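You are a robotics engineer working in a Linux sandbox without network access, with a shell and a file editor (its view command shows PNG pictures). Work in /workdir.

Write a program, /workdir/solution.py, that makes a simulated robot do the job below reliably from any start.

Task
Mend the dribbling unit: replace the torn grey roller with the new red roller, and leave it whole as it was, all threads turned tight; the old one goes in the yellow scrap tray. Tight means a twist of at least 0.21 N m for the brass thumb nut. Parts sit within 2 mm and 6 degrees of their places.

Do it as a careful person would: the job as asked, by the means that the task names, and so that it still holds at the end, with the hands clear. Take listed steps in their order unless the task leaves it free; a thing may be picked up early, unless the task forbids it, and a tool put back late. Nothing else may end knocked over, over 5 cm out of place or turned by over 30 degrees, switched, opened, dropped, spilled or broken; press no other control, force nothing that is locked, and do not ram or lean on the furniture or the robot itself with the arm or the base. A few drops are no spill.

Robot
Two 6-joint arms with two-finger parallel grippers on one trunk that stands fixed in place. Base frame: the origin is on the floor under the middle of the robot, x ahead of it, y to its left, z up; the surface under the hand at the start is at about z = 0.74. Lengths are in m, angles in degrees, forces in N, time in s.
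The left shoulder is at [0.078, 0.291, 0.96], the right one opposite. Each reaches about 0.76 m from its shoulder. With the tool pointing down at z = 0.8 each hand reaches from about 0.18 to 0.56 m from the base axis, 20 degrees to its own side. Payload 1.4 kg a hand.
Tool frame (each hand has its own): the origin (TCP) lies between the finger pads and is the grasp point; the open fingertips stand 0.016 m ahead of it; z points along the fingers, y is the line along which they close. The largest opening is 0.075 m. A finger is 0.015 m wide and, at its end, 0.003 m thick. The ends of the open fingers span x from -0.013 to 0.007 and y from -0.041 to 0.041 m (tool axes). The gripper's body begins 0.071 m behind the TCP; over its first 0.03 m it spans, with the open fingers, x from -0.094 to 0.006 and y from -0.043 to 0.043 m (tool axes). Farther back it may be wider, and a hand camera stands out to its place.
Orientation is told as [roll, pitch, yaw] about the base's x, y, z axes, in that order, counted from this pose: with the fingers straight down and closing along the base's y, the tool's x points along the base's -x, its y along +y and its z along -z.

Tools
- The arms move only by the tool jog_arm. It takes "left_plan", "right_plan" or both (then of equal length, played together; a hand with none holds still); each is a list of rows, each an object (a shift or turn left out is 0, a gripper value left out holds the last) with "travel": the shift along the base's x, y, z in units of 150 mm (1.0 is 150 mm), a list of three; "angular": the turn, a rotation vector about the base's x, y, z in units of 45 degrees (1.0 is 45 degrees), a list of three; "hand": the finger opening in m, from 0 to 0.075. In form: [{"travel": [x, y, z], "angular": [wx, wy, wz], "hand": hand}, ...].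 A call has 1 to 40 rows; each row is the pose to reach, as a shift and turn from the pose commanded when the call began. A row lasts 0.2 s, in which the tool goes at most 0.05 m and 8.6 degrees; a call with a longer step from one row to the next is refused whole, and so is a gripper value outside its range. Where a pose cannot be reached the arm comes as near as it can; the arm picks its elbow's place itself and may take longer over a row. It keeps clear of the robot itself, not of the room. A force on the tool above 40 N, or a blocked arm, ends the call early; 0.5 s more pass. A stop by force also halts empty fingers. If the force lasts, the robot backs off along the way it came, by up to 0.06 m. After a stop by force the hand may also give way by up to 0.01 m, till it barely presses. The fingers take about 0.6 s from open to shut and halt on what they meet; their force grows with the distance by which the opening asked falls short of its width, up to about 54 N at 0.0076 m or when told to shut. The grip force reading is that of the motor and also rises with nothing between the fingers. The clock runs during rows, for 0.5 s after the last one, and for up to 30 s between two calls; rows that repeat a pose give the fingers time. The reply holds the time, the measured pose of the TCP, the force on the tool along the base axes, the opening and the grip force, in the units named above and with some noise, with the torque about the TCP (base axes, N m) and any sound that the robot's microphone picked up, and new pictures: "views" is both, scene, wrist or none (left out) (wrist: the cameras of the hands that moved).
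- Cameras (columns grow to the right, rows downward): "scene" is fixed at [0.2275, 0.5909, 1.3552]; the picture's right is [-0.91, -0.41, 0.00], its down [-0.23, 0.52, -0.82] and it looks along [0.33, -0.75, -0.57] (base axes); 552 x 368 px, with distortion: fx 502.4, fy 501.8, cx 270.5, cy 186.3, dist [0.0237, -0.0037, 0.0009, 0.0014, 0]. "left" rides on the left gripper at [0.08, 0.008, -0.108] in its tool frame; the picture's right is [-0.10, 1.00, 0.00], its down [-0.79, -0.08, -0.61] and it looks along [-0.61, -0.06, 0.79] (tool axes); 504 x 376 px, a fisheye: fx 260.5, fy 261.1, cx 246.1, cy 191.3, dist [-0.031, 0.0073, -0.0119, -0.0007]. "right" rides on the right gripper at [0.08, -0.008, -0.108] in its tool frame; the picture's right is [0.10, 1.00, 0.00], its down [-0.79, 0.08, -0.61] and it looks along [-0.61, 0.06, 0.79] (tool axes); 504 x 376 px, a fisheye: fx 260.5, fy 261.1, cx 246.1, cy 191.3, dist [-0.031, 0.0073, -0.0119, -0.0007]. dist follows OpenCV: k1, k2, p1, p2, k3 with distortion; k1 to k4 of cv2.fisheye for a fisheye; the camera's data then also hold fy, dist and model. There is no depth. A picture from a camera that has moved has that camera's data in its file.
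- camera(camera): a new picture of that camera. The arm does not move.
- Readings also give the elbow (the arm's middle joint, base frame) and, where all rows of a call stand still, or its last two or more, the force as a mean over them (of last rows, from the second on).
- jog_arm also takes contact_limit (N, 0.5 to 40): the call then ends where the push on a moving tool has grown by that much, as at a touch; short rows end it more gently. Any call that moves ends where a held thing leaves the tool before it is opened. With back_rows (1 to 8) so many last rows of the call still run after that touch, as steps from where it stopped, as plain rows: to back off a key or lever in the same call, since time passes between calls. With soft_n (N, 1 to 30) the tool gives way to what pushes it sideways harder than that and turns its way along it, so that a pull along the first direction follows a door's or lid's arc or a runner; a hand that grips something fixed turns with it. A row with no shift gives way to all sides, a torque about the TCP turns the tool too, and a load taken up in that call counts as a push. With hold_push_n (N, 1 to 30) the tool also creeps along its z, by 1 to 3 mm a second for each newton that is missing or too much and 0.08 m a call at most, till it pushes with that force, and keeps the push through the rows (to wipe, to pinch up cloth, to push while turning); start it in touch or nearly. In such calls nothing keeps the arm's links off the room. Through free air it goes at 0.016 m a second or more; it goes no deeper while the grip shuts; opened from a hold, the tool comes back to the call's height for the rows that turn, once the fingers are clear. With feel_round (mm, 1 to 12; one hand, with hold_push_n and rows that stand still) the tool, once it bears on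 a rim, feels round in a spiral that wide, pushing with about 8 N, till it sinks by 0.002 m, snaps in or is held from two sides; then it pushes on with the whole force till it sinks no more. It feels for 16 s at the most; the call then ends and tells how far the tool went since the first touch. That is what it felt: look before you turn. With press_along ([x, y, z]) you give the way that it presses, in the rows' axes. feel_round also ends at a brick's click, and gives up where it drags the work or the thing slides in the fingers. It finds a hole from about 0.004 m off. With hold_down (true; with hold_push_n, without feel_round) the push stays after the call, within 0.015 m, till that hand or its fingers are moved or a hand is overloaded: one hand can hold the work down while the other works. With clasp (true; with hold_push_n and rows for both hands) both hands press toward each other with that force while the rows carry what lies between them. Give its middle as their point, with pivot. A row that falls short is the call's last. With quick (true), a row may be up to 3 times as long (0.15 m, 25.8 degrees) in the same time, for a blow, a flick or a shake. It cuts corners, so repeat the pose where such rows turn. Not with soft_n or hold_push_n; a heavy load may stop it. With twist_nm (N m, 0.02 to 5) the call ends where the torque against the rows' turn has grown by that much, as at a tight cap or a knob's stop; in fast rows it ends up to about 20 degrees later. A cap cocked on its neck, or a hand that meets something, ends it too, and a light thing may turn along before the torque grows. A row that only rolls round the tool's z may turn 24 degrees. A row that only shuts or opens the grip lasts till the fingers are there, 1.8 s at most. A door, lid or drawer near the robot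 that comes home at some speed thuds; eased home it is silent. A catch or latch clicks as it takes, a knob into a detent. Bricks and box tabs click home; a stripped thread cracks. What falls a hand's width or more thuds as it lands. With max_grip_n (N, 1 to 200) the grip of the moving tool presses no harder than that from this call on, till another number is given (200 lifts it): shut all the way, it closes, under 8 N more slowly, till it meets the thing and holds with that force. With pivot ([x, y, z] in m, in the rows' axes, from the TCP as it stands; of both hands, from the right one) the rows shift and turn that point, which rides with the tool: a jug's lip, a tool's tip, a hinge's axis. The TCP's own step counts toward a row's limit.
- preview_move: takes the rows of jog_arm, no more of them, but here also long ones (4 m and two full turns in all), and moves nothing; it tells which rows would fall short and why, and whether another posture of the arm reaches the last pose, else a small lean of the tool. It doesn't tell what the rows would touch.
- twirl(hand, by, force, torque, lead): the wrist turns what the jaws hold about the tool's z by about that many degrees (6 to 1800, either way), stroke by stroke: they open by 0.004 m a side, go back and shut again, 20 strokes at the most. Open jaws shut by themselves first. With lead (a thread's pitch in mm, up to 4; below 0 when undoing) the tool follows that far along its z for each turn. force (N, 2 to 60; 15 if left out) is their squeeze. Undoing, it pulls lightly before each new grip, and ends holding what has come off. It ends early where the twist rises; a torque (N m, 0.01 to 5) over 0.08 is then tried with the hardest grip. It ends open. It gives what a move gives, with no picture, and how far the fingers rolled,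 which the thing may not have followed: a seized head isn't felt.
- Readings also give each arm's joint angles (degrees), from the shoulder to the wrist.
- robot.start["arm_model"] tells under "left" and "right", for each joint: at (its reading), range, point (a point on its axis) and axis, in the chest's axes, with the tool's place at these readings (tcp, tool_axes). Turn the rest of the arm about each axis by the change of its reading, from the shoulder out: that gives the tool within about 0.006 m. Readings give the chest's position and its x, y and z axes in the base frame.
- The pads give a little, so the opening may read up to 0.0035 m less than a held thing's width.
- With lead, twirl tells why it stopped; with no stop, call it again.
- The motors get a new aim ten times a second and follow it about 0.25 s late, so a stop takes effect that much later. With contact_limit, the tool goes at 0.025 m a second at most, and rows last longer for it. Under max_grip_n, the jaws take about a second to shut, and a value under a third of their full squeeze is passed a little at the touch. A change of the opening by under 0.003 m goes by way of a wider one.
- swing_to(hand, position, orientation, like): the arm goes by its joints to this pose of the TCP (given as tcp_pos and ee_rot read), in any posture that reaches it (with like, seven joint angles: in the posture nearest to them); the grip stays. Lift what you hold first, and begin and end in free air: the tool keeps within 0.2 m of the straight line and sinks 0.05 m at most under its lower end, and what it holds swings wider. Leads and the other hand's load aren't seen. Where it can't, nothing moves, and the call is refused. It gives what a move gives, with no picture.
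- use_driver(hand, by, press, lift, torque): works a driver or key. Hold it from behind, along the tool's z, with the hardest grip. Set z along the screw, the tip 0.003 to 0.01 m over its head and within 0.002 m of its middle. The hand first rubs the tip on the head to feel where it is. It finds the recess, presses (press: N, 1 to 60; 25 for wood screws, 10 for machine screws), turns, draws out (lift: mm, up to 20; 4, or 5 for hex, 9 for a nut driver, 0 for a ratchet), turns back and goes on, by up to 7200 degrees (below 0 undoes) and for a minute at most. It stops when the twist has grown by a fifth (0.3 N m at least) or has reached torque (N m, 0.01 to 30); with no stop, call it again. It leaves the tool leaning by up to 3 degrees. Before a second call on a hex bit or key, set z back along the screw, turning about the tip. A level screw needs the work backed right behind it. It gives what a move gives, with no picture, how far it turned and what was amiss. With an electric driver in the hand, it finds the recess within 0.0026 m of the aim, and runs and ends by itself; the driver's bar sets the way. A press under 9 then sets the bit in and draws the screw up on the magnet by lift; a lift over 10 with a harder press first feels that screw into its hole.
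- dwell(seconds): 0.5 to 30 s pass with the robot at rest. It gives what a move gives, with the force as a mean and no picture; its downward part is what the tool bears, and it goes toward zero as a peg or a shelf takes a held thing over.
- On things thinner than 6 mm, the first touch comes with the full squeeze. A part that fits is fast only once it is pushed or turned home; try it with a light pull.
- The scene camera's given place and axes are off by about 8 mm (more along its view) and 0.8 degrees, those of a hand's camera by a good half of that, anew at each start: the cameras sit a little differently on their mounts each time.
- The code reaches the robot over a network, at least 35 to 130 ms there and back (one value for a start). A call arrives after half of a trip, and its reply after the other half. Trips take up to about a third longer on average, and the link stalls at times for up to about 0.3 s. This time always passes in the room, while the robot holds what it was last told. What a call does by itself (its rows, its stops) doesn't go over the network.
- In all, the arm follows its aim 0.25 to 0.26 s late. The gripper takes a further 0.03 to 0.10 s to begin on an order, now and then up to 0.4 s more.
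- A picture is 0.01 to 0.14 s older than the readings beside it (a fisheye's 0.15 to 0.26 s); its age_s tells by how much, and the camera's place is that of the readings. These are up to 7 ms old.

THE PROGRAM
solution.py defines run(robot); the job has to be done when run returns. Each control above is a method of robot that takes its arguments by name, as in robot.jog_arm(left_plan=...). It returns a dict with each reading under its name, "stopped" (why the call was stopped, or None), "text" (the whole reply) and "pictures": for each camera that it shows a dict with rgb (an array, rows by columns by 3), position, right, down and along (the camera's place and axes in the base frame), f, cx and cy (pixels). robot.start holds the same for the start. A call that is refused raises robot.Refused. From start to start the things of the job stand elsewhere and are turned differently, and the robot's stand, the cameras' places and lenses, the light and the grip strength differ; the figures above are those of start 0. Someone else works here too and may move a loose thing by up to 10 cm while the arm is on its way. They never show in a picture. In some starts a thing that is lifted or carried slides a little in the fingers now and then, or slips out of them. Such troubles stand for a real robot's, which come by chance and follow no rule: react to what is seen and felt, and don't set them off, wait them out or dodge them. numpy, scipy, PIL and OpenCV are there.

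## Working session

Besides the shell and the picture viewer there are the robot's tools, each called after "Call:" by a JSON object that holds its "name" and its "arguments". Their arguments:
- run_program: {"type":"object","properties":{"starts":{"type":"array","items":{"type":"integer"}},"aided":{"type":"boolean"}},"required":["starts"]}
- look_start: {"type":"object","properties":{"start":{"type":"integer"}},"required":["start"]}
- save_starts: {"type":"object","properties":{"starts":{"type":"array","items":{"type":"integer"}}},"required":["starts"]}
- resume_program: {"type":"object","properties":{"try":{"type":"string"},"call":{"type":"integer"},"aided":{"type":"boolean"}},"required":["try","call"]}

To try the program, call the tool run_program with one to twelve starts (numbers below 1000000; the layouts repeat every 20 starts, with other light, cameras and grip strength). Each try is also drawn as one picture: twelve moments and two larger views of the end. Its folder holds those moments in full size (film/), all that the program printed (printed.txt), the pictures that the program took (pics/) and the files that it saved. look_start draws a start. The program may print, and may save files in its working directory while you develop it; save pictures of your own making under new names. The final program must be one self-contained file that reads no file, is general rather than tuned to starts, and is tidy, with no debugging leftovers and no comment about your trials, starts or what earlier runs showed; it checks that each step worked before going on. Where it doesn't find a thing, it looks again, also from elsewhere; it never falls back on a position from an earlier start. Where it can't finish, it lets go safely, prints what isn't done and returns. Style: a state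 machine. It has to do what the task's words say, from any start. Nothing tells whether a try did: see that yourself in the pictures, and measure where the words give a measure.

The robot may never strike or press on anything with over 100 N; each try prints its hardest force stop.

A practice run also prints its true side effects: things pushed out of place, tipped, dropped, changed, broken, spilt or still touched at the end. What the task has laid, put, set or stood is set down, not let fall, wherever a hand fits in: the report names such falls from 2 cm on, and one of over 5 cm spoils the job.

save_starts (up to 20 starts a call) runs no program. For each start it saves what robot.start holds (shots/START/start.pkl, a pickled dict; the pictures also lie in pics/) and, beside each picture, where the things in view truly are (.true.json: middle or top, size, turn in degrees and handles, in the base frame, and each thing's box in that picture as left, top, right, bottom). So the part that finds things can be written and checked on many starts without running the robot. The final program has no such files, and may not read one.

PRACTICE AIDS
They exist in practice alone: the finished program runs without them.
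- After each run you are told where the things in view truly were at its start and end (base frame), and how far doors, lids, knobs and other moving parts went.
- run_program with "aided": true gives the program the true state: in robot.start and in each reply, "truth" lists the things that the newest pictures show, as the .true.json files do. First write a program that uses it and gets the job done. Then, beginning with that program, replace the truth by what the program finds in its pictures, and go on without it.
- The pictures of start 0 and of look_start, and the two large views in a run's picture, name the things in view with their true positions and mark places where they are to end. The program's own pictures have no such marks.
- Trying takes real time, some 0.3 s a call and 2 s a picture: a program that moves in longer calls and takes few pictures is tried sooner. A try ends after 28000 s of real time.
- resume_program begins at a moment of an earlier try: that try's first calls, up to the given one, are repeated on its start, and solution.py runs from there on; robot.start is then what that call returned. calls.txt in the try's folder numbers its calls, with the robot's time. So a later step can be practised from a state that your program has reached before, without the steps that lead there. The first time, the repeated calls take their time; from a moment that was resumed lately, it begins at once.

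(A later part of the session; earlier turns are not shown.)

```bash
cd /workdir; cat src/d_vis.py src/f_find.py
```

```text
# ------------------------------------------------------------------------------------ vision

def ramp(values, low, high):
    return np.clip((values - low) / (high - low), 0, 1).astype(np.float32)


def sample(image, pixels):
    pixels = pixels.astype(np.float32)
    return cv2.remap(image, pixels[..., 0], pixels[..., 1], cv2.INTER_LINEAR,
                     borderMode=cv2.BORDER_REPLICATE)


class View:
    """One picture with its lens, its colour maps and the camera's pose."""

    def __init__(self, picture):
        self.focal = np.array([picture["f"], picture["fy"]])
        self.centre = np.array([picture["cx"], picture["cy"]])
        self.dist, self.fisheye = picture["dist"], picture["model"] == "fisheye"
        axes = np.array([picture["right"], picture["down"], picture["along"]]).T
        self.camera = pose(picture["position"], Rotation.from_matrix(axes).as_matrix())
        rgb = picture["rgb"].astype(np.float32)
        top, low = rgb.max(axis=2), rgb.min(axis=2)
        grey = np.median(rgb[(top - low < 0.2 * top) & (low > 0.8 * np.percentile(low, 70))], axis=0)
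        glare = ramp(rgb[..., :2].min(axis=2), 220, 240) * ramp(rgb[..., 1] - rgb[..., 2], 8, 20)
        self.rgb = rgb = rgb * (150 / grey)
        red, green, blue = cv2.split(rgb)
        total = red + green + blue + 15
        self.light = 0.3 * red + 0.55 * green + 0.15 * blue
        self.tint = {BLUE: ramp((blue - red) / total, 0.06, 0.18),
                     BRASS: np.maximum(ramp((green - blue) / total, 0.07, 0.17) * ramp(red - green, -8, 0),
                                       glare * ramp(green - blue, 8, 20)),
                     RED: ramp((red - green) / total, 0.14, 0.26) * ramp((green - blue) / total, 0.15, 0.1)}
        self.plain = 1 - np.maximum.reduce(list(self.tint.values()))
        layers = cv2.GaussianBlur(cv2.merge([self.light, 0.4 * (red - green), 0.4 * (blue - green)]), (0, 0), 0.5)
        self.slopes = [cv2.Sobel(layers, cv2.CV_32F, dx, 1 - dx, scale=0.125) for dx in (1, 0)]
        self.level = cv2.blur(self.light, (7, 7)) + 25
        dark = ndimage.label(top < 14)[0]
        rim = np.isin(dark, dark[[0, 0, -1, -1], [0, -1, 0, -1]]) & (dark > 0)
        self.valid = cv2.erode((~rim).astype(np.float32), np.ones((7, 7)), borderValue=0)

    def stretch(self, x):
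        k, square = self.dist, x * x
        if self.fisheye:
            return 1 + square * (k[0] + square * (k[1] + square * (k[2] + square * k[3])))
        return 1 + square * (k[0] + square * (k[1] + square * k[4]))

    def pixels(self, points):
        """Where points in the camera's own axes fall in the picture."""
        radius = np.hypot(points[..., 0], points[..., 1]) + 1e-12
        x = np.minimum(np.arctan2(radius, points[..., 2]), 1.3)
        x = x if self.fisheye else np.tan(x)
        return self.centre + self.focal * points[..., :2] * (x * self.stretch(x) / radius)[..., None]

    def rays(self, pixels):
        flat = (np.asarray(pixels, float) - self.centre) / self.focal
        radius = x = np.linalg.norm(flat, axis=-1) + 1e-12
        for _ in range(8):
            x = radius / self.stretch(np.minimum(x, 1.3))
        angle = x if self.fisheye else np.arctan(x)
        return np.concatenate([flat * (np.sin(angle) / radius)[..., None], np.cos(angle)[..., None]], -1)

    def project(self, points):
        return self.pixels(apply(inverse(self.camera), points))

    def on_level(self, pixels, height):
        """Where the rays through these pixels meet a level plane."""
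        rays, eye = self.rays(pixels) @ self.camera[:3, :3].T, self.camera[:3, 3]
        return eye + rays * ((height - eye[2]) / np.minimum(rays[..., 2], -1e-3))[..., None]

    def local(self, scene):
        back = inverse(self.camera)
        return [(shape, back @ frame) for shape, frame in scene]

    def visible(self, points, scene):
        """Which of these points lie in the picture, hidden by nothing in the scene."""
        points = apply(inverse(self.camera), points)
        depth = cast(self.local(scene), unit_vector(points))[0]
        inside = sample(self.valid, self.pixels(points)[None])[0] > 0.99
        return inside & (depth > np.linalg.norm(points, axis=1) - 1.2 * MM)

    def bare_table(self, shaded=False):
        """Which pixels show the plain top of the table; where it is shaded, faint things pass for table too."""
        shade = cv2.GaussianBlur(np.log(self.light + 15), (0, 0), 1.2)
        slope = np.hypot(*(cv2.Sobel(shade, cv2.CV_32F, dx, 1 - dx, scale=0.125) for dx in (1, 0)))
        chroma = np.ptp(cv2.blur(self.rgb, (3, 3)), axis=2) / (self.light + 15)
        steepest, darkest = (0.055, 25) if shaded else (0.018, 60)
        even = (slope < steepest) & (chroma < 0.25) & (self.plain > 0.7) & (self.light > darkest) & (self.valid > 0.5)
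        labels, count = ndimage.label(ndimage.binary_erosion(even, np.ones((3, 3))))
        index = np.arange(1, count + 1)
        areas, levels = ndimage.sum(even, labels, index), np.array(ndimage.median(self.light, labels, index))
        table = index[(areas > 2500) & (levels > 70) & (levels < 1.2 * levels[np.argmax(areas)])] if count else []
        return ndimage.binary_dilation(np.isin(labels, table), iterations=2)

    def coloured(self, colour):
        """Which pixels have a colour."""
        mask = (self.plain > 0.5) & (self.light < 100) if colour == GREY else self.tint[colour] > 0.5
        return mask & (self.valid > 0.5)

    def likeness(self, colours, others, pixels):
        """How well the picture shows each colour, given the colour across the edge."""
        tints = {colour: sample(image, pixels) for colour, image in self.tint.items()}
        result = sample(self.plain, pixels)
        result[(colours == NOTHING) | (colours == HOLE) | (others == HOLE)] = 1
        for colour, values in tints.items():
            own, beside = colours == colour, (colours == NOTHING) & (others == colour)
            own &= others != HOLE
            result[own], result[beside] = values[own], 1 - values[beside]
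        return result


class Edges:
    """The visible edge points of some shapes, and the picture's edges found across each."""

    def __init__(self, view, moving, others, reach):
        scene = moving + others
        points, tangents = [], []
        for shape, frame in moving:
            spots, along = shape.edge_points((inverse(frame) @ view.camera)[:3, 3])
            points.append(apply(frame, spots))
            tangents.append(along @ frame[:3, :3].T)
        points, tangents = np.vstack(points), np.vstack(tangents)
        pixels = view.project(points)
        along = view.project(points + 0.1 * MM * tangents) - pixels
        normals = unit_vector(along[:, ::-1] * [1, -1])
        sides = [cast(view.local(scene), view.rays(pixels + sign * normals))[1] for sign in (-1.5, 1.5)]
        keep = view.visible(points, scene) & ((sides[0] != NOTHING) | (sides[1] != NOTHING))
        fingers = (sides[0] == FINGER).astype(int) + (sides[1] == FINGER)
        keep &= fingers == (moving[0][0].solids[0].colour == FINGER)
        self.view, self.index = view, np.flatnonzero(keep)
        self.points, self.pixels, self.normals = points[keep], pixels[keep], normals[keep]
        self.sides = [side[keep] for side in sides]
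        self.weights = (np.clip(np.linalg.norm(along[keep], axis=1) / 0.15, 0, 1)
                        * np.where(self.sides[0] == self.sides[1], 0.4, 1.0))
        self.steps = np.arange(-reach - 0.5, reach + 0.75, 0.5)
        if keep.any():
            self.measure()

    def measure(self):
        view, normals = self.view, self.normals[:, None, :]
        pixels = self.pixels[:, None, :] + self.steps[None, :, None] * normals
        dx, dy = (sample(slope, pixels) for slope in view.slopes)
        across = dx * normals[..., :1] + dy * normals[..., 1:]
        slope = np.linalg.norm(across, axis=2)
        aslant = np.linalg.norm(dy * normals[..., :1] - dx * normals[..., 1:], axis=2)
        strength = np.maximum(slope - aslant, 0) / sample(view.level, pixels)
        score = strength ** 2 / (strength ** 2 + 0.035 ** 2) * sample(view.valid, pixels)
        for sign, (own, other) in zip((-1, 1), (self.sides, self.sides[::-1])):
            score *= 0.1 + 0.9 * view.likeness(own, other, pixels + 2 * sign * normals)
            darker = np.isin(own, (DARK, FINGER)) & np.isin(other, (NOTHING, WHITE)) | (own == HOLE) & (other != HOLE)
            score[darker] *= across[darker, :, 0] * sign < 0
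        before, here, after = slope[:, :-2], slope[:, 1:-1], slope[:, 2:]
        self.scores = score[:, 1:-1] * ((here > before) & (here >= after))
        self.scores *= here / (ndimage.maximum_filter1d(here, 13, axis=1) + 1e-6)
        self.steps = self.steps[1:-1]
        self.places = self.steps + 0.25 * (before - after) / np.minimum(before - 2 * here + after, -1e-6)

    def rates(self, basis, about):
        """Pixels across each edge for one unit of each motion in the basis."""
        moved = [self.points + 0.01 * (twist[:3] + np.cross(twist[3:], self.points - about)) for twist in basis]
        return ((self.view.project(np.array(moved)) - self.pixels) * self.normals).sum(axis=2).T / 0.01

    def nearest(self, expected, width):
        """The best edge near each expected place, and how much it counts."""
        worth = self.scores * np.exp(-0.5 * (np.clip(self.places - expected[:, None], -99, 99) / width) ** 2)
        rows, best = np.arange(len(worth)), worth.argmax(axis=1)
        return np.clip(self.places[rows, best], -99, 99), worth[rows, best]

    def search(self, rates, start, random):
        """The motion, of many tried, that lays most of the model's edges on the picture's."""
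        spread, best = np.ones(len(start)), np.zeros(len(start))
        rows = np.arange(len(rates))[::1 + len(rates) // 400]
        gaps = self.steps[:, None] - self.steps[None, :]
        for width in (3.0, 2.2, 1.6, 1.2, 1.0):
            table = (self.scores[rows, :, None] * np.exp(-0.5 * (gaps / width) ** 2)).max(axis=1)
            table[:, [0, -1]] = 0
            trials = best + np.r_[[0 * best], random.normal(size=(1500, len(best)))] * spread
            columns = np.clip(np.rint(2 * (trials @ rates[rows].T - self.steps[0])), 0, len(gaps) - 1)
            worth = table[np.arange(len(rows)), columns.astype(int)] @ self.weights[rows]
            worth = worth / self.weights[rows].sum() - 0.002 * ((trials + start) ** 2).sum(axis=1)
            elite = trials[np.argsort(-worth)[:30]]
            best, spread = elite[0], 1.2 * elite.std(axis=0) + 0.03
        return best


class Fit:
    """Moves shapes, within the motions of a basis of one-sigma twists, onto their edges in a view."""

    def __init__(self, view, moving, others, basis, about, reaches=(14, 7, 3, 3)):
        self.motion, self.match, self.count = np.eye(4), 0.0, 0.0
        self.amounts, self.spread = np.zeros(len(basis)), np.eye(len(basis))
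        random = np.random.default_rng(0)
        for reach in reaches:
            edges = Edges(view, [(shape, self.motion @ frame) for shape, frame in moving], others, reach)
            if len(edges.points) < 12:
                self.match = 0.0
                return
            rates = edges.rates(basis, about + self.amounts @ basis[:, :3])
            step = edges.search(rates, self.amounts, random) if reach > 4 else 0 * self.amounts
            for width in (1.8, 1.4, 1.0, 0.8, 0.8):
                places, worth = edges.nearest(rates @ step, width)
                weighted = rates.T * worth * edges.weights
                self.spread = np.linalg.inv(weighted @ rates + np.eye(len(step)))
                step = self.spread @ (weighted @ places - self.amounts)
            self.amounts = self.amounts + step
            self.motion = nudged(np.eye(4), self.amounts @ basis, about)
            self.count = float(worth @ edges.weights)
            self.match = self.count / edges.weights.sum()


def freedom(shifts, turns, frame=np.eye(4)):
    """A basis of shifts (mm) along and turns (degrees) about a frame's axes."""
    basis = np.zeros((6, 6))
    basis[:3, :3] = (frame[:3, :3] * vec(*shifts)).T
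    basis[3:, 3:] = (frame[:3, :3] * np.radians(turns)).T
    return basis[np.r_[shifts, turns] != 0]



# ----------------------------------------------------------------------------------- finding

def alike(colour):
    """The colours of the models that the picture does not tell from this one."""
    return (STEEL, DARK, GREY, WHITE, HOLE, FINGER) if colour == GREY else (colour,)


def covered(view, scene, colours=range(STEEL, FINGER + 1)):
    """Which pixels the scene's faces of some colours cover or nearly cover."""
    height, width = view.light.shape
    pixels = np.mgrid[:height:4, :width:4][::-1].reshape(2, -1).T + 1.5
    hit = np.isin(cast(view.local(scene), view.rays(pixels))[1], colours).reshape(-1, len(range(0, width, 4)))
    return ndimage.binary_dilation(hit).repeat(4, axis=0).repeat(4, axis=1)[:height, :width]


def window(view, pixels, share):
    """A grid over some pixels and a margin round them."""
    size = np.ptp(pixels, axis=0).max()
    low = np.maximum(pixels.min(axis=0) - share * size - 3, 0).astype(int)
    high = np.maximum(np.minimum(pixels.max(axis=0) + share * size + 3, view.light.shape[::-1]).astype(int), low)
    stride = 1 + int(size * (1 + 2 * share) / 70)
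    return np.mgrid[low[0]:high[0]:stride, low[1]:high[1]:stride].reshape(2, -1).T


def overlap(view, colour, moving, others):
    """How well the picture's patches of a colour and some shapes' faces of it cover each other."""
    pixels = window(view, view.project(np.vstack([apply(frame, shape.points) for shape, frame in moving])), 0.25)
    (depth, colours), (hider, behind) = (cast(view.local(things), view.rays(pixels)) for things in (moving, others))
    seen, expected = view.coloured(colour)[pixels[:, 1], pixels[:, 0]], colours == colour
    excused = ~expected & (np.isin(behind, alike(colour)) | (colour == GREY))
    counts = (hider >= depth) & ~excused & (view.valid[pixels[:, 1], pixels[:, 0]] > 0.5)
    return (counts & seen & expected).sum() / max((counts & (seen | expected)).sum(), 20)


def patches(view, colour, others):
    """The pixels of each patch of a colour that the known things do not account for."""
    known = covered(view, others, alike(colour)) | (colour == GREY and view.bare_table(shaded=True))
    mask = ndimage.binary_opening(view.coloured(colour) & ~known, np.ones((2, 2)))
    labels, count = ndimage.label(ndimage.binary_dilation(mask, np.ones((3, 3))))
    groups = [np.argwhere((labels == label) & mask)[:, ::-1] for label in range(1, count + 1)]
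    return [pixels for pixels in groups if len(pixels) >= 40]


def refit(view, colour, pieces, frame, others, basis, reaches):
    """Fits a thing from a guess of its pose; gives how sure the fit is, and the pose."""
    fit = Fit(view, placed(pieces, frame), others, basis, apply(frame, pieces[0][0].middle), reaches)
    frame = fit.motion @ frame
    return fit.match * overlap(view, colour, placed(pieces, frame), others), frame


def alone(kind):
    return [(kind.shape, np.eye(4))]


def surest(fits):
    return max(fits, key=lambda pair: pair[0], default=(0.0, None))


def recognise(view, kind, others, pieces=None):
    """Finds a thing that stands on the table from the patches of its colour; gives how sure, and its pose."""
    pieces, fits = pieces or alone(kind), []
    for pixels in patches(view, kind.colour, others):
        points = view.on_level(pixels, TABLE_Z + kind.top)[:, :2] / MM
        middle, sides, angle = cv2.minAreaRect(points.astype(np.float32))
        if 0.65 < max(sides) * MM / kind.length < 1.55 and norm(vec(*middle) - view.camera[:2, 3]) < 0.5:
            for half in (0, 180):
                guess = upright(vec(*middle, 0) + Z * (TABLE_Z + kind.rest), angle + half + 90 * (sides[0] > sides[1]))
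                if overlap(view, kind.colour, placed(pieces, guess), others) > 0.3:
                    fits.append(refit(view, kind.colour, pieces, guess, others, freedom((8, 8, 6), (2, 2, 7)), (20, 10, 5, 3)))
    return surest(fits)


def clearance(shape, frame, scene):
    """How far a shape stays from the table and the scene; below zero where it reaches into them."""
    points = apply(frame, shape.points[::3])
    return min(points[:, 2].min() - TABLE_Z, distance_to(scene, points).min())


def leads(view, kind, scene, others):
    """The patches that could be a thing, each with the point behind it on the table or the scene."""
    eye = view.camera[:3, 3]
    for pixels in patches(view, kind.colour, others):
        rays = view.rays(pixels)
        toward = unit_vector(rays.mean(axis=0))
        reach = min(cast(view.local(scene), toward[None])[0][0], norm(view.on_level(view.pixels(toward), TABLE_Z) - eye))
        if reach < 0.5 and 0.3 < 2 * reach * np.linalg.norm(rays - toward, axis=1).max() / kind.length < 1.9:
            yield pixels, apply(view.camera, toward * reach)


def explanations(view, kind, pixels, point, others):
    """Poses, in any attitude, in which a thing near a point would show as this patch; each with its worth."""
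    grid, mask = window(view, pixels, 0.4), np.zeros(view.light.shape, bool)
    mask[pixels[:, 1], pixels[:, 0]] = True
    seen, rays = mask[grid[:, 1], grid[:, 0]], view.rays(grid)
    hider, start = cast(view.local(others), rays)[0], apply(inverse(view.camera), point)
    for attitude in kind.tumbles if seen.sum() > 10 else ():
        middle = start - 20 * MM * unit_vector(start)
        for _ in range(3):
            frame = pose(apply(view.camera, middle)) @ attitude @ pose(-kind.shape.middle)
            depth, colours = cast(view.local([(kind.shape, frame)]), rays)
            shown = (colours == kind.colour) & (depth < hider + 2 * MM)
            scale = np.sqrt(shown.sum() / seen.sum())
            if not 0.4 < scale < 2:
                break
            direction = unit_vector(middle) + unit_vector(start) - unit_vector(rays[shown].mean(axis=0))
            middle = unit_vector(direction) * min(norm(middle) * scale ** 0.7, norm(start) + 8 * MM)
        else:
            away = abs(clearance(kind.shape, frame, others))
            yield (shown & seen).sum() / (shown | seen).sum() - 10 * max(away - 5 * MM, 0), frame


def distinct(kind, guesses, count):
    """The best few of some rated poses that differ from each other."""
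    def features(frame):
        return frame[:3, :3] if kind.axis is None else frame[:3, :3] @ kind.axis
    chosen = []
    for _, frame in sorted(guesses, key=lambda pair: -pair[0]):
        if len(chosen) < count and all(norm(features(frame) - features(other)) > 0.45
                                       or norm((frame - other)[:3, 3]) > 0.03 for other in chosen):
            chosen.append(frame)
    return chosen


def cross_check(kind, frame, first, second, scene):
    """Fits a guess to one view, then to another; gives how sure that is, less if it floats or sinks, and the pose."""
    sure, frame = refit(first[0], kind.colour, alone(kind), frame, first[1], freedom([7] * 3, [12] * 3), (24, 12, 6, 3, 3))
    if sure < 0.8 * SURE or clearance(kind.shape, frame, scene) < -7 * MM:
        return 0.0, frame
    again, frame = refit(second[0], kind.colour, alone(kind), frame, second[1], freedom([2] * 3, [3] * 3), (8, 4, 3))
    return np.sqrt(sure * again) * np.interp(abs(clearance(kind.shape, frame, scene)), vec(2, 6), (1, 0.75)), frame


def settled(shape, frame, scene):
    """The pose in which a shape that sinks straight down meets the table or the scene."""
    while clearance(shape, frame, scene) > 1 * MM:
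        frame = shifted(frame, -Z * clearance(shape, frame, scene))
    return frame


class Table:
    """A map of the table top: where it was seen bare, and how high unknown things may stand."""
    CELL, CORNER, SIZE = 4 * MM, np.array([0.12, -0.7, TABLE_Z]), (190, 350)

    def __init__(self):
        self.cells = self.CORNER + self.CELL * np.dstack([*np.indices(self.SIZE), np.zeros(self.SIZE)])
        self.bare, self.taken, self.room, self.height = np.zeros((4, *self.SIZE))

    def add(self, view, scene, shaded=False):
        pixels = view.project(self.cells)
        distance = np.linalg.norm(self.cells - view.camera[:3, 3], axis=2)
        weight = (sample(view.valid * ~covered(view, scene), pixels) > 0.99) * (distance < 0.6) / distance ** 2
        bare = sample(view.bare_table(shaded).astype(np.float32), pixels)
        self.bare += weight * bare
        self.taken += weight * (1 - bare)
        clutter = ndimage.binary_opening(self.taken > 0.7 * self.bare, np.ones((3, 3)))
        self.room = ndimage.distance_transform_edt((self.bare > 0) & ~clutter) * self.CELL
        self.height = clutter * 10 * MM + 1.4 * self.CELL * ndimage.distance_transform_edt(clutter)

    def at(self, layer, points):
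        index = np.clip(np.rint((points - self.CORNER)[..., :2] / self.CELL), 0, np.array(self.SIZE) - 1).astype(int)
        return layer[index[..., 0], index[..., 1]]
```

```bash
cd /workdir; cat src/g_bench.py
```

```text
# ------------------------------------------------------------------------ looking and moving

# Poses for the left hand, mirrored for the right: x, y, z in mm, yaw and lean in degrees.
PARK, PLAIN_VIEW = (240, 360, 970, 0, 5), (240, 360, 900, 0, -5)
LOOKOUTS = [(440, 250, 970, 0, 25), (440, 50, 970, -15, 25), (340, 170, 960, 0, 8), (360, 60, 970, -15, 8),
            (400, 380, 950, 15, 20), (500, 170, 930, 0, 30), (280, 80, 930, -20, 0)]
HOVER = 45 * MM
SURE = 0.25


def station(hand, x, y, z, yaw, lean):
    return tool_at(vec(x, y * hand.side, z), yaw * hand.side, lean)


class Bench:
    """What is known of the things on the table, and how the hands look and move among them."""

    def __init__(self, robot):
        self.hands = [Hand(robot, "left"), Hand(robot, "right")]
        self.table, self.unit = Table(), None
        self.nuts = [Part("brass thumb nut", NUT_KIND, seat) for seat in NUT_SEATS.values()]
        self.bridge = Part("blue clamp bridge", BRIDGE_KIND, BRIDGE_SEAT)
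        self.old = Part("torn grey roller", OLD_KIND, ROLLER_SEAT)
        self.new = Part("new red roller", NEW_KIND, ROLLER_SEAT)
        self.tray = Part("yellow scrap tray", TRAY_KIND)
        self.parts = self.nuts + [self.bridge, self.old, self.new, self.tray]
        self.hand, self.held, self.grasp, self.hold = self.hands[0], None, None, None
        self.mishaps, self.random = [], np.random.default_rng(0)

    def scene(self, *without):
        """The unit and the parts whose places are known, but for the held one."""
        parts = [part for part in self.parts if not part.lost and part not in (self.held, *without)]
        return ([] if self.unit is None else [(RIG, self.unit)]) + [(part.kind.shape, part.frame) for part in parts]

    def in_view(self, *without):
        """The scene as the working hand's camera sees it: with the fingers and what they hold."""
        carried = [] if self.held in (None, *without) else [(self.held.kind.shape, self.hand.pose @ self.hold)]
        return self.scene(*without) + self.hand.own() + carried

    def clearances(self, centres, radii, scene):
        """How far each ball stays from the table and the scene, and from unknown things."""
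        above = centres[:, 2] - TABLE_Z - radii
        known = np.minimum(above + 2 * MM, distance_to(scene, centres) - radii) if scene else above
        return known, above - self.table.at(self.table.height, centres)

    def use(self, hand):
        """Makes way for the other hand, if that is the one to work next."""
        if hand is not self.hand:
            self.park()
            self.hand = hand

    def park(self):
        self.travel(station(self.hand, *PARK))

    def travel(self, goal, opening=None):
        """Goes up, over and down to a pose, no higher than the things on the way call for."""
        hand, start = self.hand, self.hand.goal
        centres, radii, _ = hand_spheres(round(max(hand.opening, opening or 0), 3))
        if self.held:
            load = apply(self.hold, self.held.kind.shape.points[::5])
            centres, radii = np.vstack([centres, load]), np.r_[radii, np.zeros(len(load))]
        for level in np.arange(min(start[2, 3], goal[2, 3]), 1.0, 0.012):
            try:
                up = hand.line(shifted(start, Z * max(level - start[2, 3], 0)))
                over = hand.line(shifted(goal, Z * max(level - goal[2, 3], 0)), up[-1])
                down = hand.line(goal, over[-1])
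            except Trouble:
                break
            swept = np.vstack([apply(hand.pose_at(angles), centres) for angles in hand.rows(over, 0.012, 0.5) + over[:1]])
            known, unknown = self.clearances(swept, np.resize(radii, len(swept)), self.scene())
            if known.min() > 15 * MM and (unknown.min() > 5 * MM or level > TABLE_Z + 0.13):
                legs = [hand.rows(leg, step) for leg, step in ((up, 0.015), (over, 0.028), (down, 0.012))]
                return hand.play([row for leg in legs for row in leg + leg[-1:]], opening)
        raise Trouble(f"the {hand.name} hand has no clear way to {goal[:3, 3].round(3)}")

    def look(self, needs_unit=False):
        """Takes a picture and, if the unit shows in it, learns from that where the hand truly is."""
        hand = self.hand
        view, tool = hand.look(), hand.pose
        fixed = [part for part in self.parts if part.seated and part is not self.held]
        unit = [(RIG, self.unit)] + [(part.kind.shape, part.frame) for part in fixed]
        for shift, degrees, reaches in ((4, 1.5, (16, 8, 4, 3)), (8, 3, (40, 24, 12, 6, 3, 3)))[:1 + needs_unit]:
            fit = Fit(view, unit, self.in_view(*fixed)[1:], freedom([shift] * 3, [degrees] * 3), tool[:3, 3], reaches)
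            if fit.match > 0.38 and fit.count > 80:
                hand.learn(inverse(fit.motion) @ tool)
                view.camera = hand.pose @ hand.mount
                return view
        if needs_unit:
            raise Trouble("the unit does not show where it should")
        return view

    def sight(self, view, part, shifts, turns, reaches=(20, 10, 5, 3)):
        """Brings a part's pose up to date from a picture; false if it should show near its place and does not."""
        others = self.in_view(part)
        sure, frame = refit(view, part.kind.colour, alone(part.kind), part.frame, others, freedom(shifts, turns), reaches)
        if sure > SURE:
            part.frame = frame
        return sure > SURE or view.visible(apply(part.frame, part.kind.shape.points), others).mean() < 0.3

    def calibrate(self):
        for hand in self.hands:
            hand.move(station(hand, *PARK), opening=0.075)
        for hand in self.hands:
            for shift in (vec(0, 0, 0), vec(40, 0, -20), vec(0, -60 * hand.side, 0), vec(60, 60 * hand.side, 0)):
                hand.move(shifted(station(hand, *PLAIN_VIEW), shift))
                if hand.calibrate(hand.look()):
                    break
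            else:
                raise Trouble(f"the {hand.name} camera does not show the fingertips")
            hand.move(station(hand, *PARK))

    def register(self, view):
        """Finds the whole unit in a picture, with no guess, and learns the hand's pose from it."""
        hand, tool = self.hand, self.hand.pose
        sure, seen = recognise(view, UNIT_KIND, hand.own(), WHOLE_UNIT)
        if sure < 0.3:
            return
        if self.unit is None:
            level = nudged(seen, np.r_[0, 0, 0, np.cross(seen[:3, 2], Z)], tool[:3, 3])
            self.unit = upright([*level[:2, 3], TABLE_Z], yaw_of(level))
            for part in self.nuts + [self.bridge, self.old]:
                part.frame, part.lost, part.seated = self.unit @ part.seat, False, True
        hand.learn(self.unit @ inverse(seen) @ tool)
        view.camera = hand.pose @ hand.mount

    def spot(self, view, part, to_beat=0.0):
        """Looks for a part that stands on the table; tells what the sighting is worth, near ones most."""
        sure, frame = recognise(view, part.kind, self.in_view(part))
        if sure < SURE:
            return 0.0
        ray = frame[:3, 3] - view.camera[:3, 3]
        if sure / norm(ray) > to_beat:
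            part.lies_at(upright(frame[:3, 3] + ray * (TABLE_Z + part.kind.rest - frame[2, 3]) / ray[2], yaw_of(frame)))
        return sure / norm(ray)

    def survey(self):
        """Finds the unit, the new roller and the tray, and maps the table around them."""
        views, best = [], {self.new: 0.0, self.tray: 0.0}
        for lookouts in (LOOKOUTS[:3], LOOKOUTS[3:]):
            for hand, lookout in itertools.product(self.hands, lookouts):
                self.use(hand)
                self.travel(station(hand, *lookout))
                view = hand.look()
                self.register(view)
                if hand.sightings:
                    views.append((view, hand.own()))
                    best = {part: max(worth, self.spot(view, part, worth)) for part, worth in best.items()}
            if all(hand.sightings for hand in self.hands) and all(best.values()):
                for view, fingers_then in views:
                    self.table.add(view, self.scene() + fingers_then)
                return
        missing = [part.name for part in best if part.lost] if all(hand.sightings for hand in self.hands) else ["unit"]
        raise Trouble("not found: " + ", ".join(missing))

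    def search(self, part):
        """Looks for a lost part from here, then from each hand's lookouts, and follows up what shows."""
        last, examined = settled(part.kind.shape, part.frame, self.scene())[:3, 3], []
        hands = sorted(self.hands, key=lambda hand: hand is not self.hand)
        for hand, lookout in [(self.hand, None), *itertools.product(hands, LOOKOUTS)]:
            if lookout:
                self.use(hand)
                self.travel(station(hand, *lookout), 0.075)
            view = self.look()
            if part is self.tray:
                if self.spot(view, part):
                    return
                continue
            points = [point for _, point in leads(view, part.kind, self.scene(), self.in_view())]
            points = [point for point in points if all(norm(point - other) > 0.025 for other in examined)]
            points = sorted(points, key=lambda point: norm(point - last))[:2]
            if lookout is None:
                points.insert(0 if part.kind.colour == GREY else 2, last)
            for point in points:
                examined.append(point)
                if self.examine(part, point):
                    return
        raise Trouble(f"the {part.name} is nowhere to be seen")

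    def viewpoints(self, point):
        """The hand, and two poses of it, to see a point from two sides; no poses if no hand gets there."""
        above, aim = np.r_[point[:2], max(point[2] + 0.085, TABLE_Z + 0.11)], point + 10 * MM * Z
        centres, radii, _ = hand_spheres(0.075)
        yaws, pairs = np.arange(-105, 106, 15) + self.random.uniform(-7, 7), []
        for hand, (lean, back, worth) in itertools.product(self.hands, ((22, 0, 1), (38, 0.04, 0.7), (2, -0.01, 0.5))):
            tools, rated = [shifted(tool_at(above, yaw, lean), -back * spun(Z, yaw)[:3, 0]) for yaw in yaws], {}
            for index, (tool, ease) in enumerate(zip(tools, hand.ease(tools))):
                eye = (tool @ hand.mount)[:3, 3]
                hidden = cast(placed(self.scene(), pose(-eye)), unit_vector(aim - eye)[None])[0][0] < norm(aim - eye) - 12 * MM
                if ease > 4 and self.clearances(apply(tool, centres), radii, [])[1].min() > 0:
                    rated[index] = min(ease, 25) * worth * (0.3 if hidden else 1) * (1 if hand is self.hand else 0.7)
            pairs += [(min(rated[first], rated[second]) * min(second - first, 4), hand, [tools[first], tools[second]])
                      for first, second in itertools.combinations(rated, 2) if 2 <= second - first <= 5]
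        return max(pairs, key=lambda pair: pair[0], default=(0, None, []))[1:]

    def look_closely(self, point):
        """Two views of a point from different sides, each with the fingers as they stood."""
        hand, tools = self.viewpoints(point)
        sights = []
        for tool in tools:
            self.use(hand)
            self.travel(tool, 0.075)
            sights.append((self.look(), hand.own()))
        return sights

    def verify(self, part, sights):
        """Checks that a part shows where it belongs; if not, it counts as loose or lost from now on."""
        home = self.unit @ part.seat if part.seated else part.frame
        slack = 1.5 if part.seated else 6
        fits = [refit(view, part.kind.colour, alone(part.kind), home, self.scene(part) + own,
                      freedom([slack] * 3, [slack] * 3), (12, 6, 3, 3)) for view, own in sights]
        frames = [frame for sure, frame in fits if sure > SURE]
        if not frames:
            part.lose()
            raise Trouble(f"the {part.name} is not where it was left")
        if not part.seated or min(norm((frame - home)[:3, 3]) for frame in frames) > part.kind.play:
            self.found(part, frames[0])

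    def found(self, part, frame):
        """Takes in where a part was seen, and whether that is in its seat."""
        kind, seat = part.kind, self.unit @ part.seat
        seat = shifted(seat, Z * np.clip((frame - seat)[2, 3], 0, kind.thread))
        askew = norm((frame - seat)[:3, :3] @ (np.eye(3) if kind.axis is None else kind.axis))
        part.seated = norm((frame - seat)[:3, 3]) < kind.play and askew < (0.2 if kind.thread else 0.05)
        part.tight = False
        part.lies_at(seat if part.seated else frame)

    def verify_unit(self):
        sights = self.look_closely(self.unit[:3, 3] + 50 * MM * Z)
        for part in self.parts:
            if part.seated:
                self.verify(part, sights)

    def examine(self, part, point):
        """Looks at a point closely, and finds a part near it however it lies."""
        kind, scene = part.kind, self.scene()
        sights = [(view, scene + own) for view, own in self.look_closely(point)]
        seeds = [seed for seed in (settled(kind.shape, part.frame, scene), self.unit @ part.seat) if norm(seed[:3, 3] - point) < 0.1]
        fits = []
        for first, second in itertools.permutations(sights):
            guesses = [guess for pixels, near in leads(first[0], kind, scene, first[1]) if norm(near - point) < 0.1
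                       for guess in explanations(first[0], kind, pixels, near, first[1])]
            fits += [cross_check(kind, frame, first, second, scene) for frame in distinct(kind, guesses, 7) + seeds]
        if surest(fits)[0] > 0:
            fits += [cross_check(kind, surest(fits)[1] @ twin, *pair, scene)
                     for twin in kind.twins for pair in itertools.permutations(sights)]
        sure, frame = surest(fits)
        if sure > (SURE if kind.colour == GREY else 0.31):
            self.found(part, frame)
        return not part.lost
```

```bash
cd /workdir; cat src/h_carry.py
```

```text
# ---------------------------------------------------------------------------------- carrying

def turned(part, frames):
    """These poses of a part, each in all the turns that leave the part the same."""
    return [frame @ spin for frame in frames for spin in part.kind.turns]


class Porter(Bench):
    """Chooses grasps and free spots, picks parts up and puts them down."""

    def merit(self, hand, part, frames, grasps):
        """How comfortably a hand holds a part, by grasp and pose, and gets there; minus infinity where it cannot."""
        frames = np.reshape(frames, (-1, 4, 4))
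        tools = frames @ np.reshape([grasp.tool for grasp in grasps], (-1, 1, 4, 4))
        values = np.full(tools.shape[:2], -np.inf)
        pairs = np.argwhere((tools[..., 2, 2] < -0.62) & (np.abs(tools[..., 2, 1]) < 0.45))
        ways = np.reshape([grasps[row].way_out(frames[column]) for row, column in pairs], (-1, 3))
        ends = np.array([tools[tuple(pairs.T)]] * 2)
        ends[1, :, :3, 3] += HOVER * ways + 20 * MM * Z
        scene = self.scene(part)
        for (row, column), way, ease in zip(pairs, ways, hand.ease(ends).min(axis=0) - 4 if len(pairs) else ()):
            if ease > 0:
                room, drawback = self.room_for(part, frames[column], grasps[row], way, scene)
                values[row, column] = min(room, ease, 16) - drawback
        return values

    def room_for(self, part, frame, grasp, way, scene):
        """The room that the hand and a part have on their way from a pose, and what else speaks against it."""
        (centres, radii, tips), tool = hand_spheres(grasp.opening), frame @ grasp.tool
        path = np.r_[np.outer(vec(0, 7, 14, 22, 32, 45), way), HOVER * way + np.outer(vec(20, 45), Z)]
        for shifts in (path[:1], path):
            swept = (apply(tool, centres) + shifts[:, None]).reshape(-1, 3)
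            known, unknown = (values.reshape(len(shifts), -1) / MM
                              for values in self.clearances(swept, np.tile(radii, len(shifts)), scene))
            least = min(5 * known[:, tips].min(), 1.5 * (known[:, ~tips].min() - 3))
            if least <= 0:
                return -np.inf, 0
        carried = (apply(frame, part.kind.shape.points[::4]) + path[2:5, None]).reshape(-1, 3)
        if distance_to(scene, carried).min() < -2 * MM or distance_to([(part.kind.shape, frame)], swept).min() < 0.5 * MM:
            return -np.inf, 0
        return least, (grasp.cost + 0.4 * np.clip(8 - unknown[0, ~tips].min(), 0, 40) + 12 * abs(tool[2, 1])
                       + 8 * sum(gap(tool, other) < 0.025 for other in self.mishaps))

    def merits(self, part, grasps, frames, wanted=True):
        """Merit by hand, grasp and pose; of the hands' grasps only the wanted ones are rated."""
        table = np.full((len(self.hands), len(grasps), len(frames)), -np.inf)
        for hand, rated, marks in zip(self.hands, table, np.broadcast_to(wanted, table.shape[:2])):
            rated[marks] = self.merit(hand, part, frames, list(itertools.compress(grasps, marks)))
        return table

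    def parking(self, part, rolls=(0,)):
        """Poses for a part on bare table, clear of everything, as near to the unit as may be."""
        shape, scene = part.kind.shape, self.scene(part)
        grid = np.array([(x, y, 0) for x in np.arange(-0.21, 0.04, 0.015) for y in np.arange(-0.3, 0.31, 0.015)])
        grid = self.unit[:3, 3] + grid[np.argsort(np.linalg.norm(grid + 0.05 * X, axis=1))]
        spots = []
        for yaw in part.kind.yaws if rolls == (0,) else range(0, 360, 30):
            points = grid[:, None] + apply(spun(Z, yaw), shape.points[::4] * [1, 1, 0])
            things = distance_to(scene, (points + 5 * MM * Z).reshape(-1, 3)).reshape(len(grid), -1)
            free = grid[(self.table.at(self.table.room, points).min(axis=1) > 16 * MM) & (things.min(axis=1) > 32 * MM)]
            for _ in range(5 if rolls == (0,) else 3):
                if len(free):
                    for roll in rolls:
                        attitude = spun(Z, yaw) @ spun(Y, roll)
                        spots.append(shifted(attitude, free[0] - Z * apply(attitude, shape.points)[:, 2].min()))
                    free = free[np.linalg.norm(free - free[0], axis=1) > 0.06]
        return spots

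    def detour(self, part, taking, leaving):
        """Merit, by hand, grasp and free spot, of stopping there for another grasp; and the spots."""
        spots = self.parking(part)
        wanted = [np.isfinite(table) & (table >= np.sort(table, axis=None)[-3]) for table in (taking, leaving)]
        between = self.merits(part, part.kind.grasps, turned(part, spots), wanted[0] | wanted[1])
        between = between.reshape(*taking.shape, len(spots), len(part.kind.turns)).max(axis=3)
        onward = np.minimum(between, leaving[..., None]).max(axis=(0, 1))
        return np.minimum(np.minimum(between, taking[..., None]), onward), spots

    def carry(self, part, places):
        """Takes a part to one of some places, or a step nearer to where a grasp gets it there."""
        grasps, sources = part.kind.grasps, turned(part, [part.frame])
        start = self.merits(part, grasps, sources)
        taking, leaving = start.max(axis=2), self.merits(part, grasps, turned(part, places)).max(axis=2, initial=-np.inf)
        values, by_spot = np.minimum(taking, leaving), None
        if values.max() < 3 and np.isfinite(taking.max()):
            table, spots = self.detour(part, taking, leaving)
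            if table.max(initial=-np.inf) > values.max() + 4:
                values, by_spot = table.max(axis=2), table
        if not np.isfinite(values.max()):
            return self.rescue(part)
        best = self.take(part, grasps, sources, start, values)
        self.put(places if by_spot is None else [spot for spot, value in zip(spots, by_spot[best]) if value > values[best] - 2])

    def rescue(self, part):
        """Takes an awkwardly lying part as it can be had, and sets it down as near to upright as it gets."""
        grasps, sources = part.kind.rescues, turned(part, [part.frame])
        start = self.merits(part, grasps, sources)
        taking = start.max(axis=2)
        for rolls in part.kind.stands:
            places = turned(part, self.parking(part, rolls))
            values = np.minimum(taking, self.merits(part, grasps, places, np.isfinite(taking)).max(axis=2, initial=-np.inf))
            if np.isfinite(values.max()):
                self.take(part, grasps, sources, start, values)
                return self.set_down()
        raise Trouble(f"no hand can take the {part.name} as it lies")

    def take(self, part, grasps, sources, start, values):
        """Picks a part up with the hand and the grasp of most value, and tells which they are."""
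        best = np.unravel_index(np.argmax(values + [[hand is self.hand] for hand in self.hands]), values.shape)
        self.use(self.hands[best[0]])
        part.frame = sources[start[best].argmax()]
        self.pick(part, grasps[best[1]])
        return best

    def pick(self, part, grasp):
        hand, way = self.hand, grasp.way_out(part.frame)
        self.travel(shifted(part.frame @ grasp.tool, way * HOVER), grasp.opening)
        for height, slack in ((18 * MM, 5), (0, 2)):
            view, planned = self.look(part.seated), part.frame
            shifts, turns = ((0.5, 0.5, 0.5), (0.3, 0.3, 0.3)) if part.seated else ((slack, slack, slack / 2), (0.8, 0.8, slack))
            if not self.sight(view, part, shifts, turns) or gap(part.frame, planned) > 0.025:
                part.lose()
                raise Trouble(f"the {part.name} is no longer where it was seen")
            if part is self.new and height:
                self.check_gear(view)
            self.mishaps.append(part.frame @ grasp.tool)
            hand.creep(shifted(part.frame @ grasp.tool, way * height))
            self.mishaps.pop()
        hand.grip(grasp.width - 9 * MM)
        self.lift(part, grasp, 30 * MM)

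    def check_gear(self, view):
        """Makes sure at which end the new roller has its gear."""
        part, basis = self.new, freedom((2, 2, 2), (1, 1, 2))
        (kept, _), (swapped, frame) = (refit(view, RED, alone(part.kind), part.frame @ spun(Z, half), self.in_view(part),
                                             basis, (7, 3, 3)) for half in (0, 180))
        if swapped > kept:
            part.lies_at(frame)
            raise Trouble("the new roller lies the other way round")

    def lift(self, part, grasp, height):
        """Lifts the part that the fingers have shut on, and sees how it sits in them."""
        hand = self.hand
        self.held, self.grasp, self.hold, part.seated = part, grasp, inverse(hand.pose) @ part.frame, False
        self.feel_hold()
        hand.move(shifted(hand.goal, grasp.way_out(part.frame) * height), 0.008)
        self.see_hold(self.look())

    def holds(self):
        return self.held is not None and abs(self.hand.opening - self.grasp.width + 1 * MM) < 4 * MM

    def feel_hold(self):
        if not self.holds():
            raise Trouble(f"the fingers do not hold the {self.held.name}")

    def see_hold(self, view, needed=False):
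        """Brings up to date how the held part sits between the fingers."""
        self.feel_hold()
        part, tool = self.held, self.hand.pose
        for basis, reaches in ((freedom((1.5, 1, 1.5), (1, 3, 1), tool), (10, 5, 3, 3)),
                               (freedom((5, 1, 5), (2, 12, 2), tool), (40, 20, 10, 5, 3, 3))):
            sure, frame = refit(view, part.kind.colour, alone(part.kind), tool @ self.hold, self.in_view(part), basis, reaches)
            if sure > 0.33:
                self.hold = inverse(tool) @ frame
                return
        if needed:
            raise Trouble(f"the {part.name} does not show between the fingers")

    def choose(self, places):
        """The best of some places for the held part, as it sits in the fingers now; None if none will do."""
        frames, grasp, here = turned(self.held, places), replace(self.grasp, tool=inverse(self.hold)), self.hand.goal
        values = self.merit(self.hand, self.held, frames, [grasp])[0] - [gap(frame @ grasp.tool, here) / 0.03 for frame in frames]
        return frames[values.argmax()] if np.isfinite(values).any() else None

    def set_down(self):
        """Puts the held part on a free spot, upright if the hand can."""
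        for rolls in self.held.kind.stands:
            places = self.parking(self.held, rolls)
            if self.choose(places) is not None:
                return self.put(places)
        raise Trouble(f"there is no free spot for the {self.held.name}")

    def put(self, places):
        """Sets the held part down in its seat, in the tray or on the table."""
        part, hand, place = self.held, self.hand, self.choose(places)
        if place is None:
            raise Trouble(f"the {part.name} does not get to its place as it is held")
        seating = norm((self.unit @ part.seat - place)[:3, 3]) < 10 * MM
        heights = part.kind.hovers if seating else (35 * MM, 10 * MM)
        self.travel(shifted(place, Z * heights[0]) @ inverse(self.hold))
        view = self.look(seating)
        self.see_hold(view, seating)
        if not seating:
            place = self.confirm(view, place)
        for _ in range(3 if seating else 1):
            for height in heights[1:]:
                hand.creep(shifted(place, Z * height) @ inverse(self.hold))
                self.see_hold(self.look(seating), seating)
            if seating:
                self.align(place, heights[-1])
            if self.lower(place, seating):
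                return self.release(place, seating)
        raise Trouble(f"the {part.name} does not go down into its place")

    def confirm(self, view, place):
        """Sees that the tray, or the bare table, is still under a place; gives the place as it is now."""
        tray, part = self.tray, self.held
        if self.in_tray(place):
            within = inverse(tray.frame) @ place
            if not self.sight(view, tray, (6, 6, 3), (1, 1, 4), (30, 14, 7, 3)):
                tray.lose()
                raise Trouble("the tray is no longer where it was seen")
            return tray.frame @ within
        self.table.add(view, self.in_view(), shaded=True)
        if self.table.at(self.table.room, apply(place, part.kind.shape.points)).min() < 6 * MM:
            raise Trouble(f"something lies where the {part.name} was to go")
        return place

    def in_tray(self, frame):
        return not self.tray.lost and (np.abs(inverse(self.tray.frame) @ frame)[:3, 3] < vec(50, 75, 30)).all()

    def miss(self, place):
        """How far the held part is from a place, along the table and upward."""
        frame, ends = self.hand.pose @ self.hold, np.outer([-0.4, 0.4], Y) * self.held.kind.length
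        errors = apply(frame, ends) - apply(place, ends)
        return np.linalg.norm(errors[:, :2], axis=1).max(), errors[:, 2].mean()

    def align(self, place, height):
        for _ in range(3):
            if self.miss(place)[0] < 1 * MM:
                return
            self.hand.rise(6 * MM)
            self.hand.creep(shifted(place, Z * height) @ inverse(self.hold))
            self.see_hold(self.look(True), True)

    def lower(self, place, seating):
        """Lets the held part sink, feeling for the way in where it catches on a rim; tells whether it is down."""
        hand = self.hand
        try:
            hand.press(int(self.miss(place)[1] / (2 * MM)) + 4)
            for options in ({}, {"feel_round": 3}, {})[:3 if seating else 1]:
                if self.miss(place)[1] > 3 * MM:
                    hand.press(5 if options else min(int(self.miss(place)[1] / (2 * MM)) + 3, 20), **options)
        finally:
            hand.rest()
        self.feel_hold()
        return self.miss(place)[1] < (3.5 if seating else 8) * MM

    def release(self, place, seating):
        part, hand = self.held, self.hand
        hand.grip(self.grasp.width + 11 * MM)
        self.held, part.frame = None, place if seating else hand.pose @ self.hold
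        hand.move(shifted(hand.goal, self.grasp.way_out(place) * 30 * MM), 0.008)
        if not self.sight(self.look(seating), part, (2, 2, 2), (4, 4, 3), (14, 7, 3, 3)):
            part.lose()
            raise Trouble(f"the {part.name} is not where it was put")
        if seating and norm((part.frame - place)[:3, 3]) > part.kind.play:
            raise Trouble(f"the {part.name} does not sit in its seat")
        part.seated = seating
        part.lies_at(place if seating else part.frame)

    def let_go(self):
        """As a last resort, lowers what is held till it bears on something and opens the fingers."""
        if self.held:
            self.hand.press(39)
            self.hand.rest()
            self.hand.grip(self.grasp.opening)
            self.held = None
            self.hand.rise(HOVER)
```

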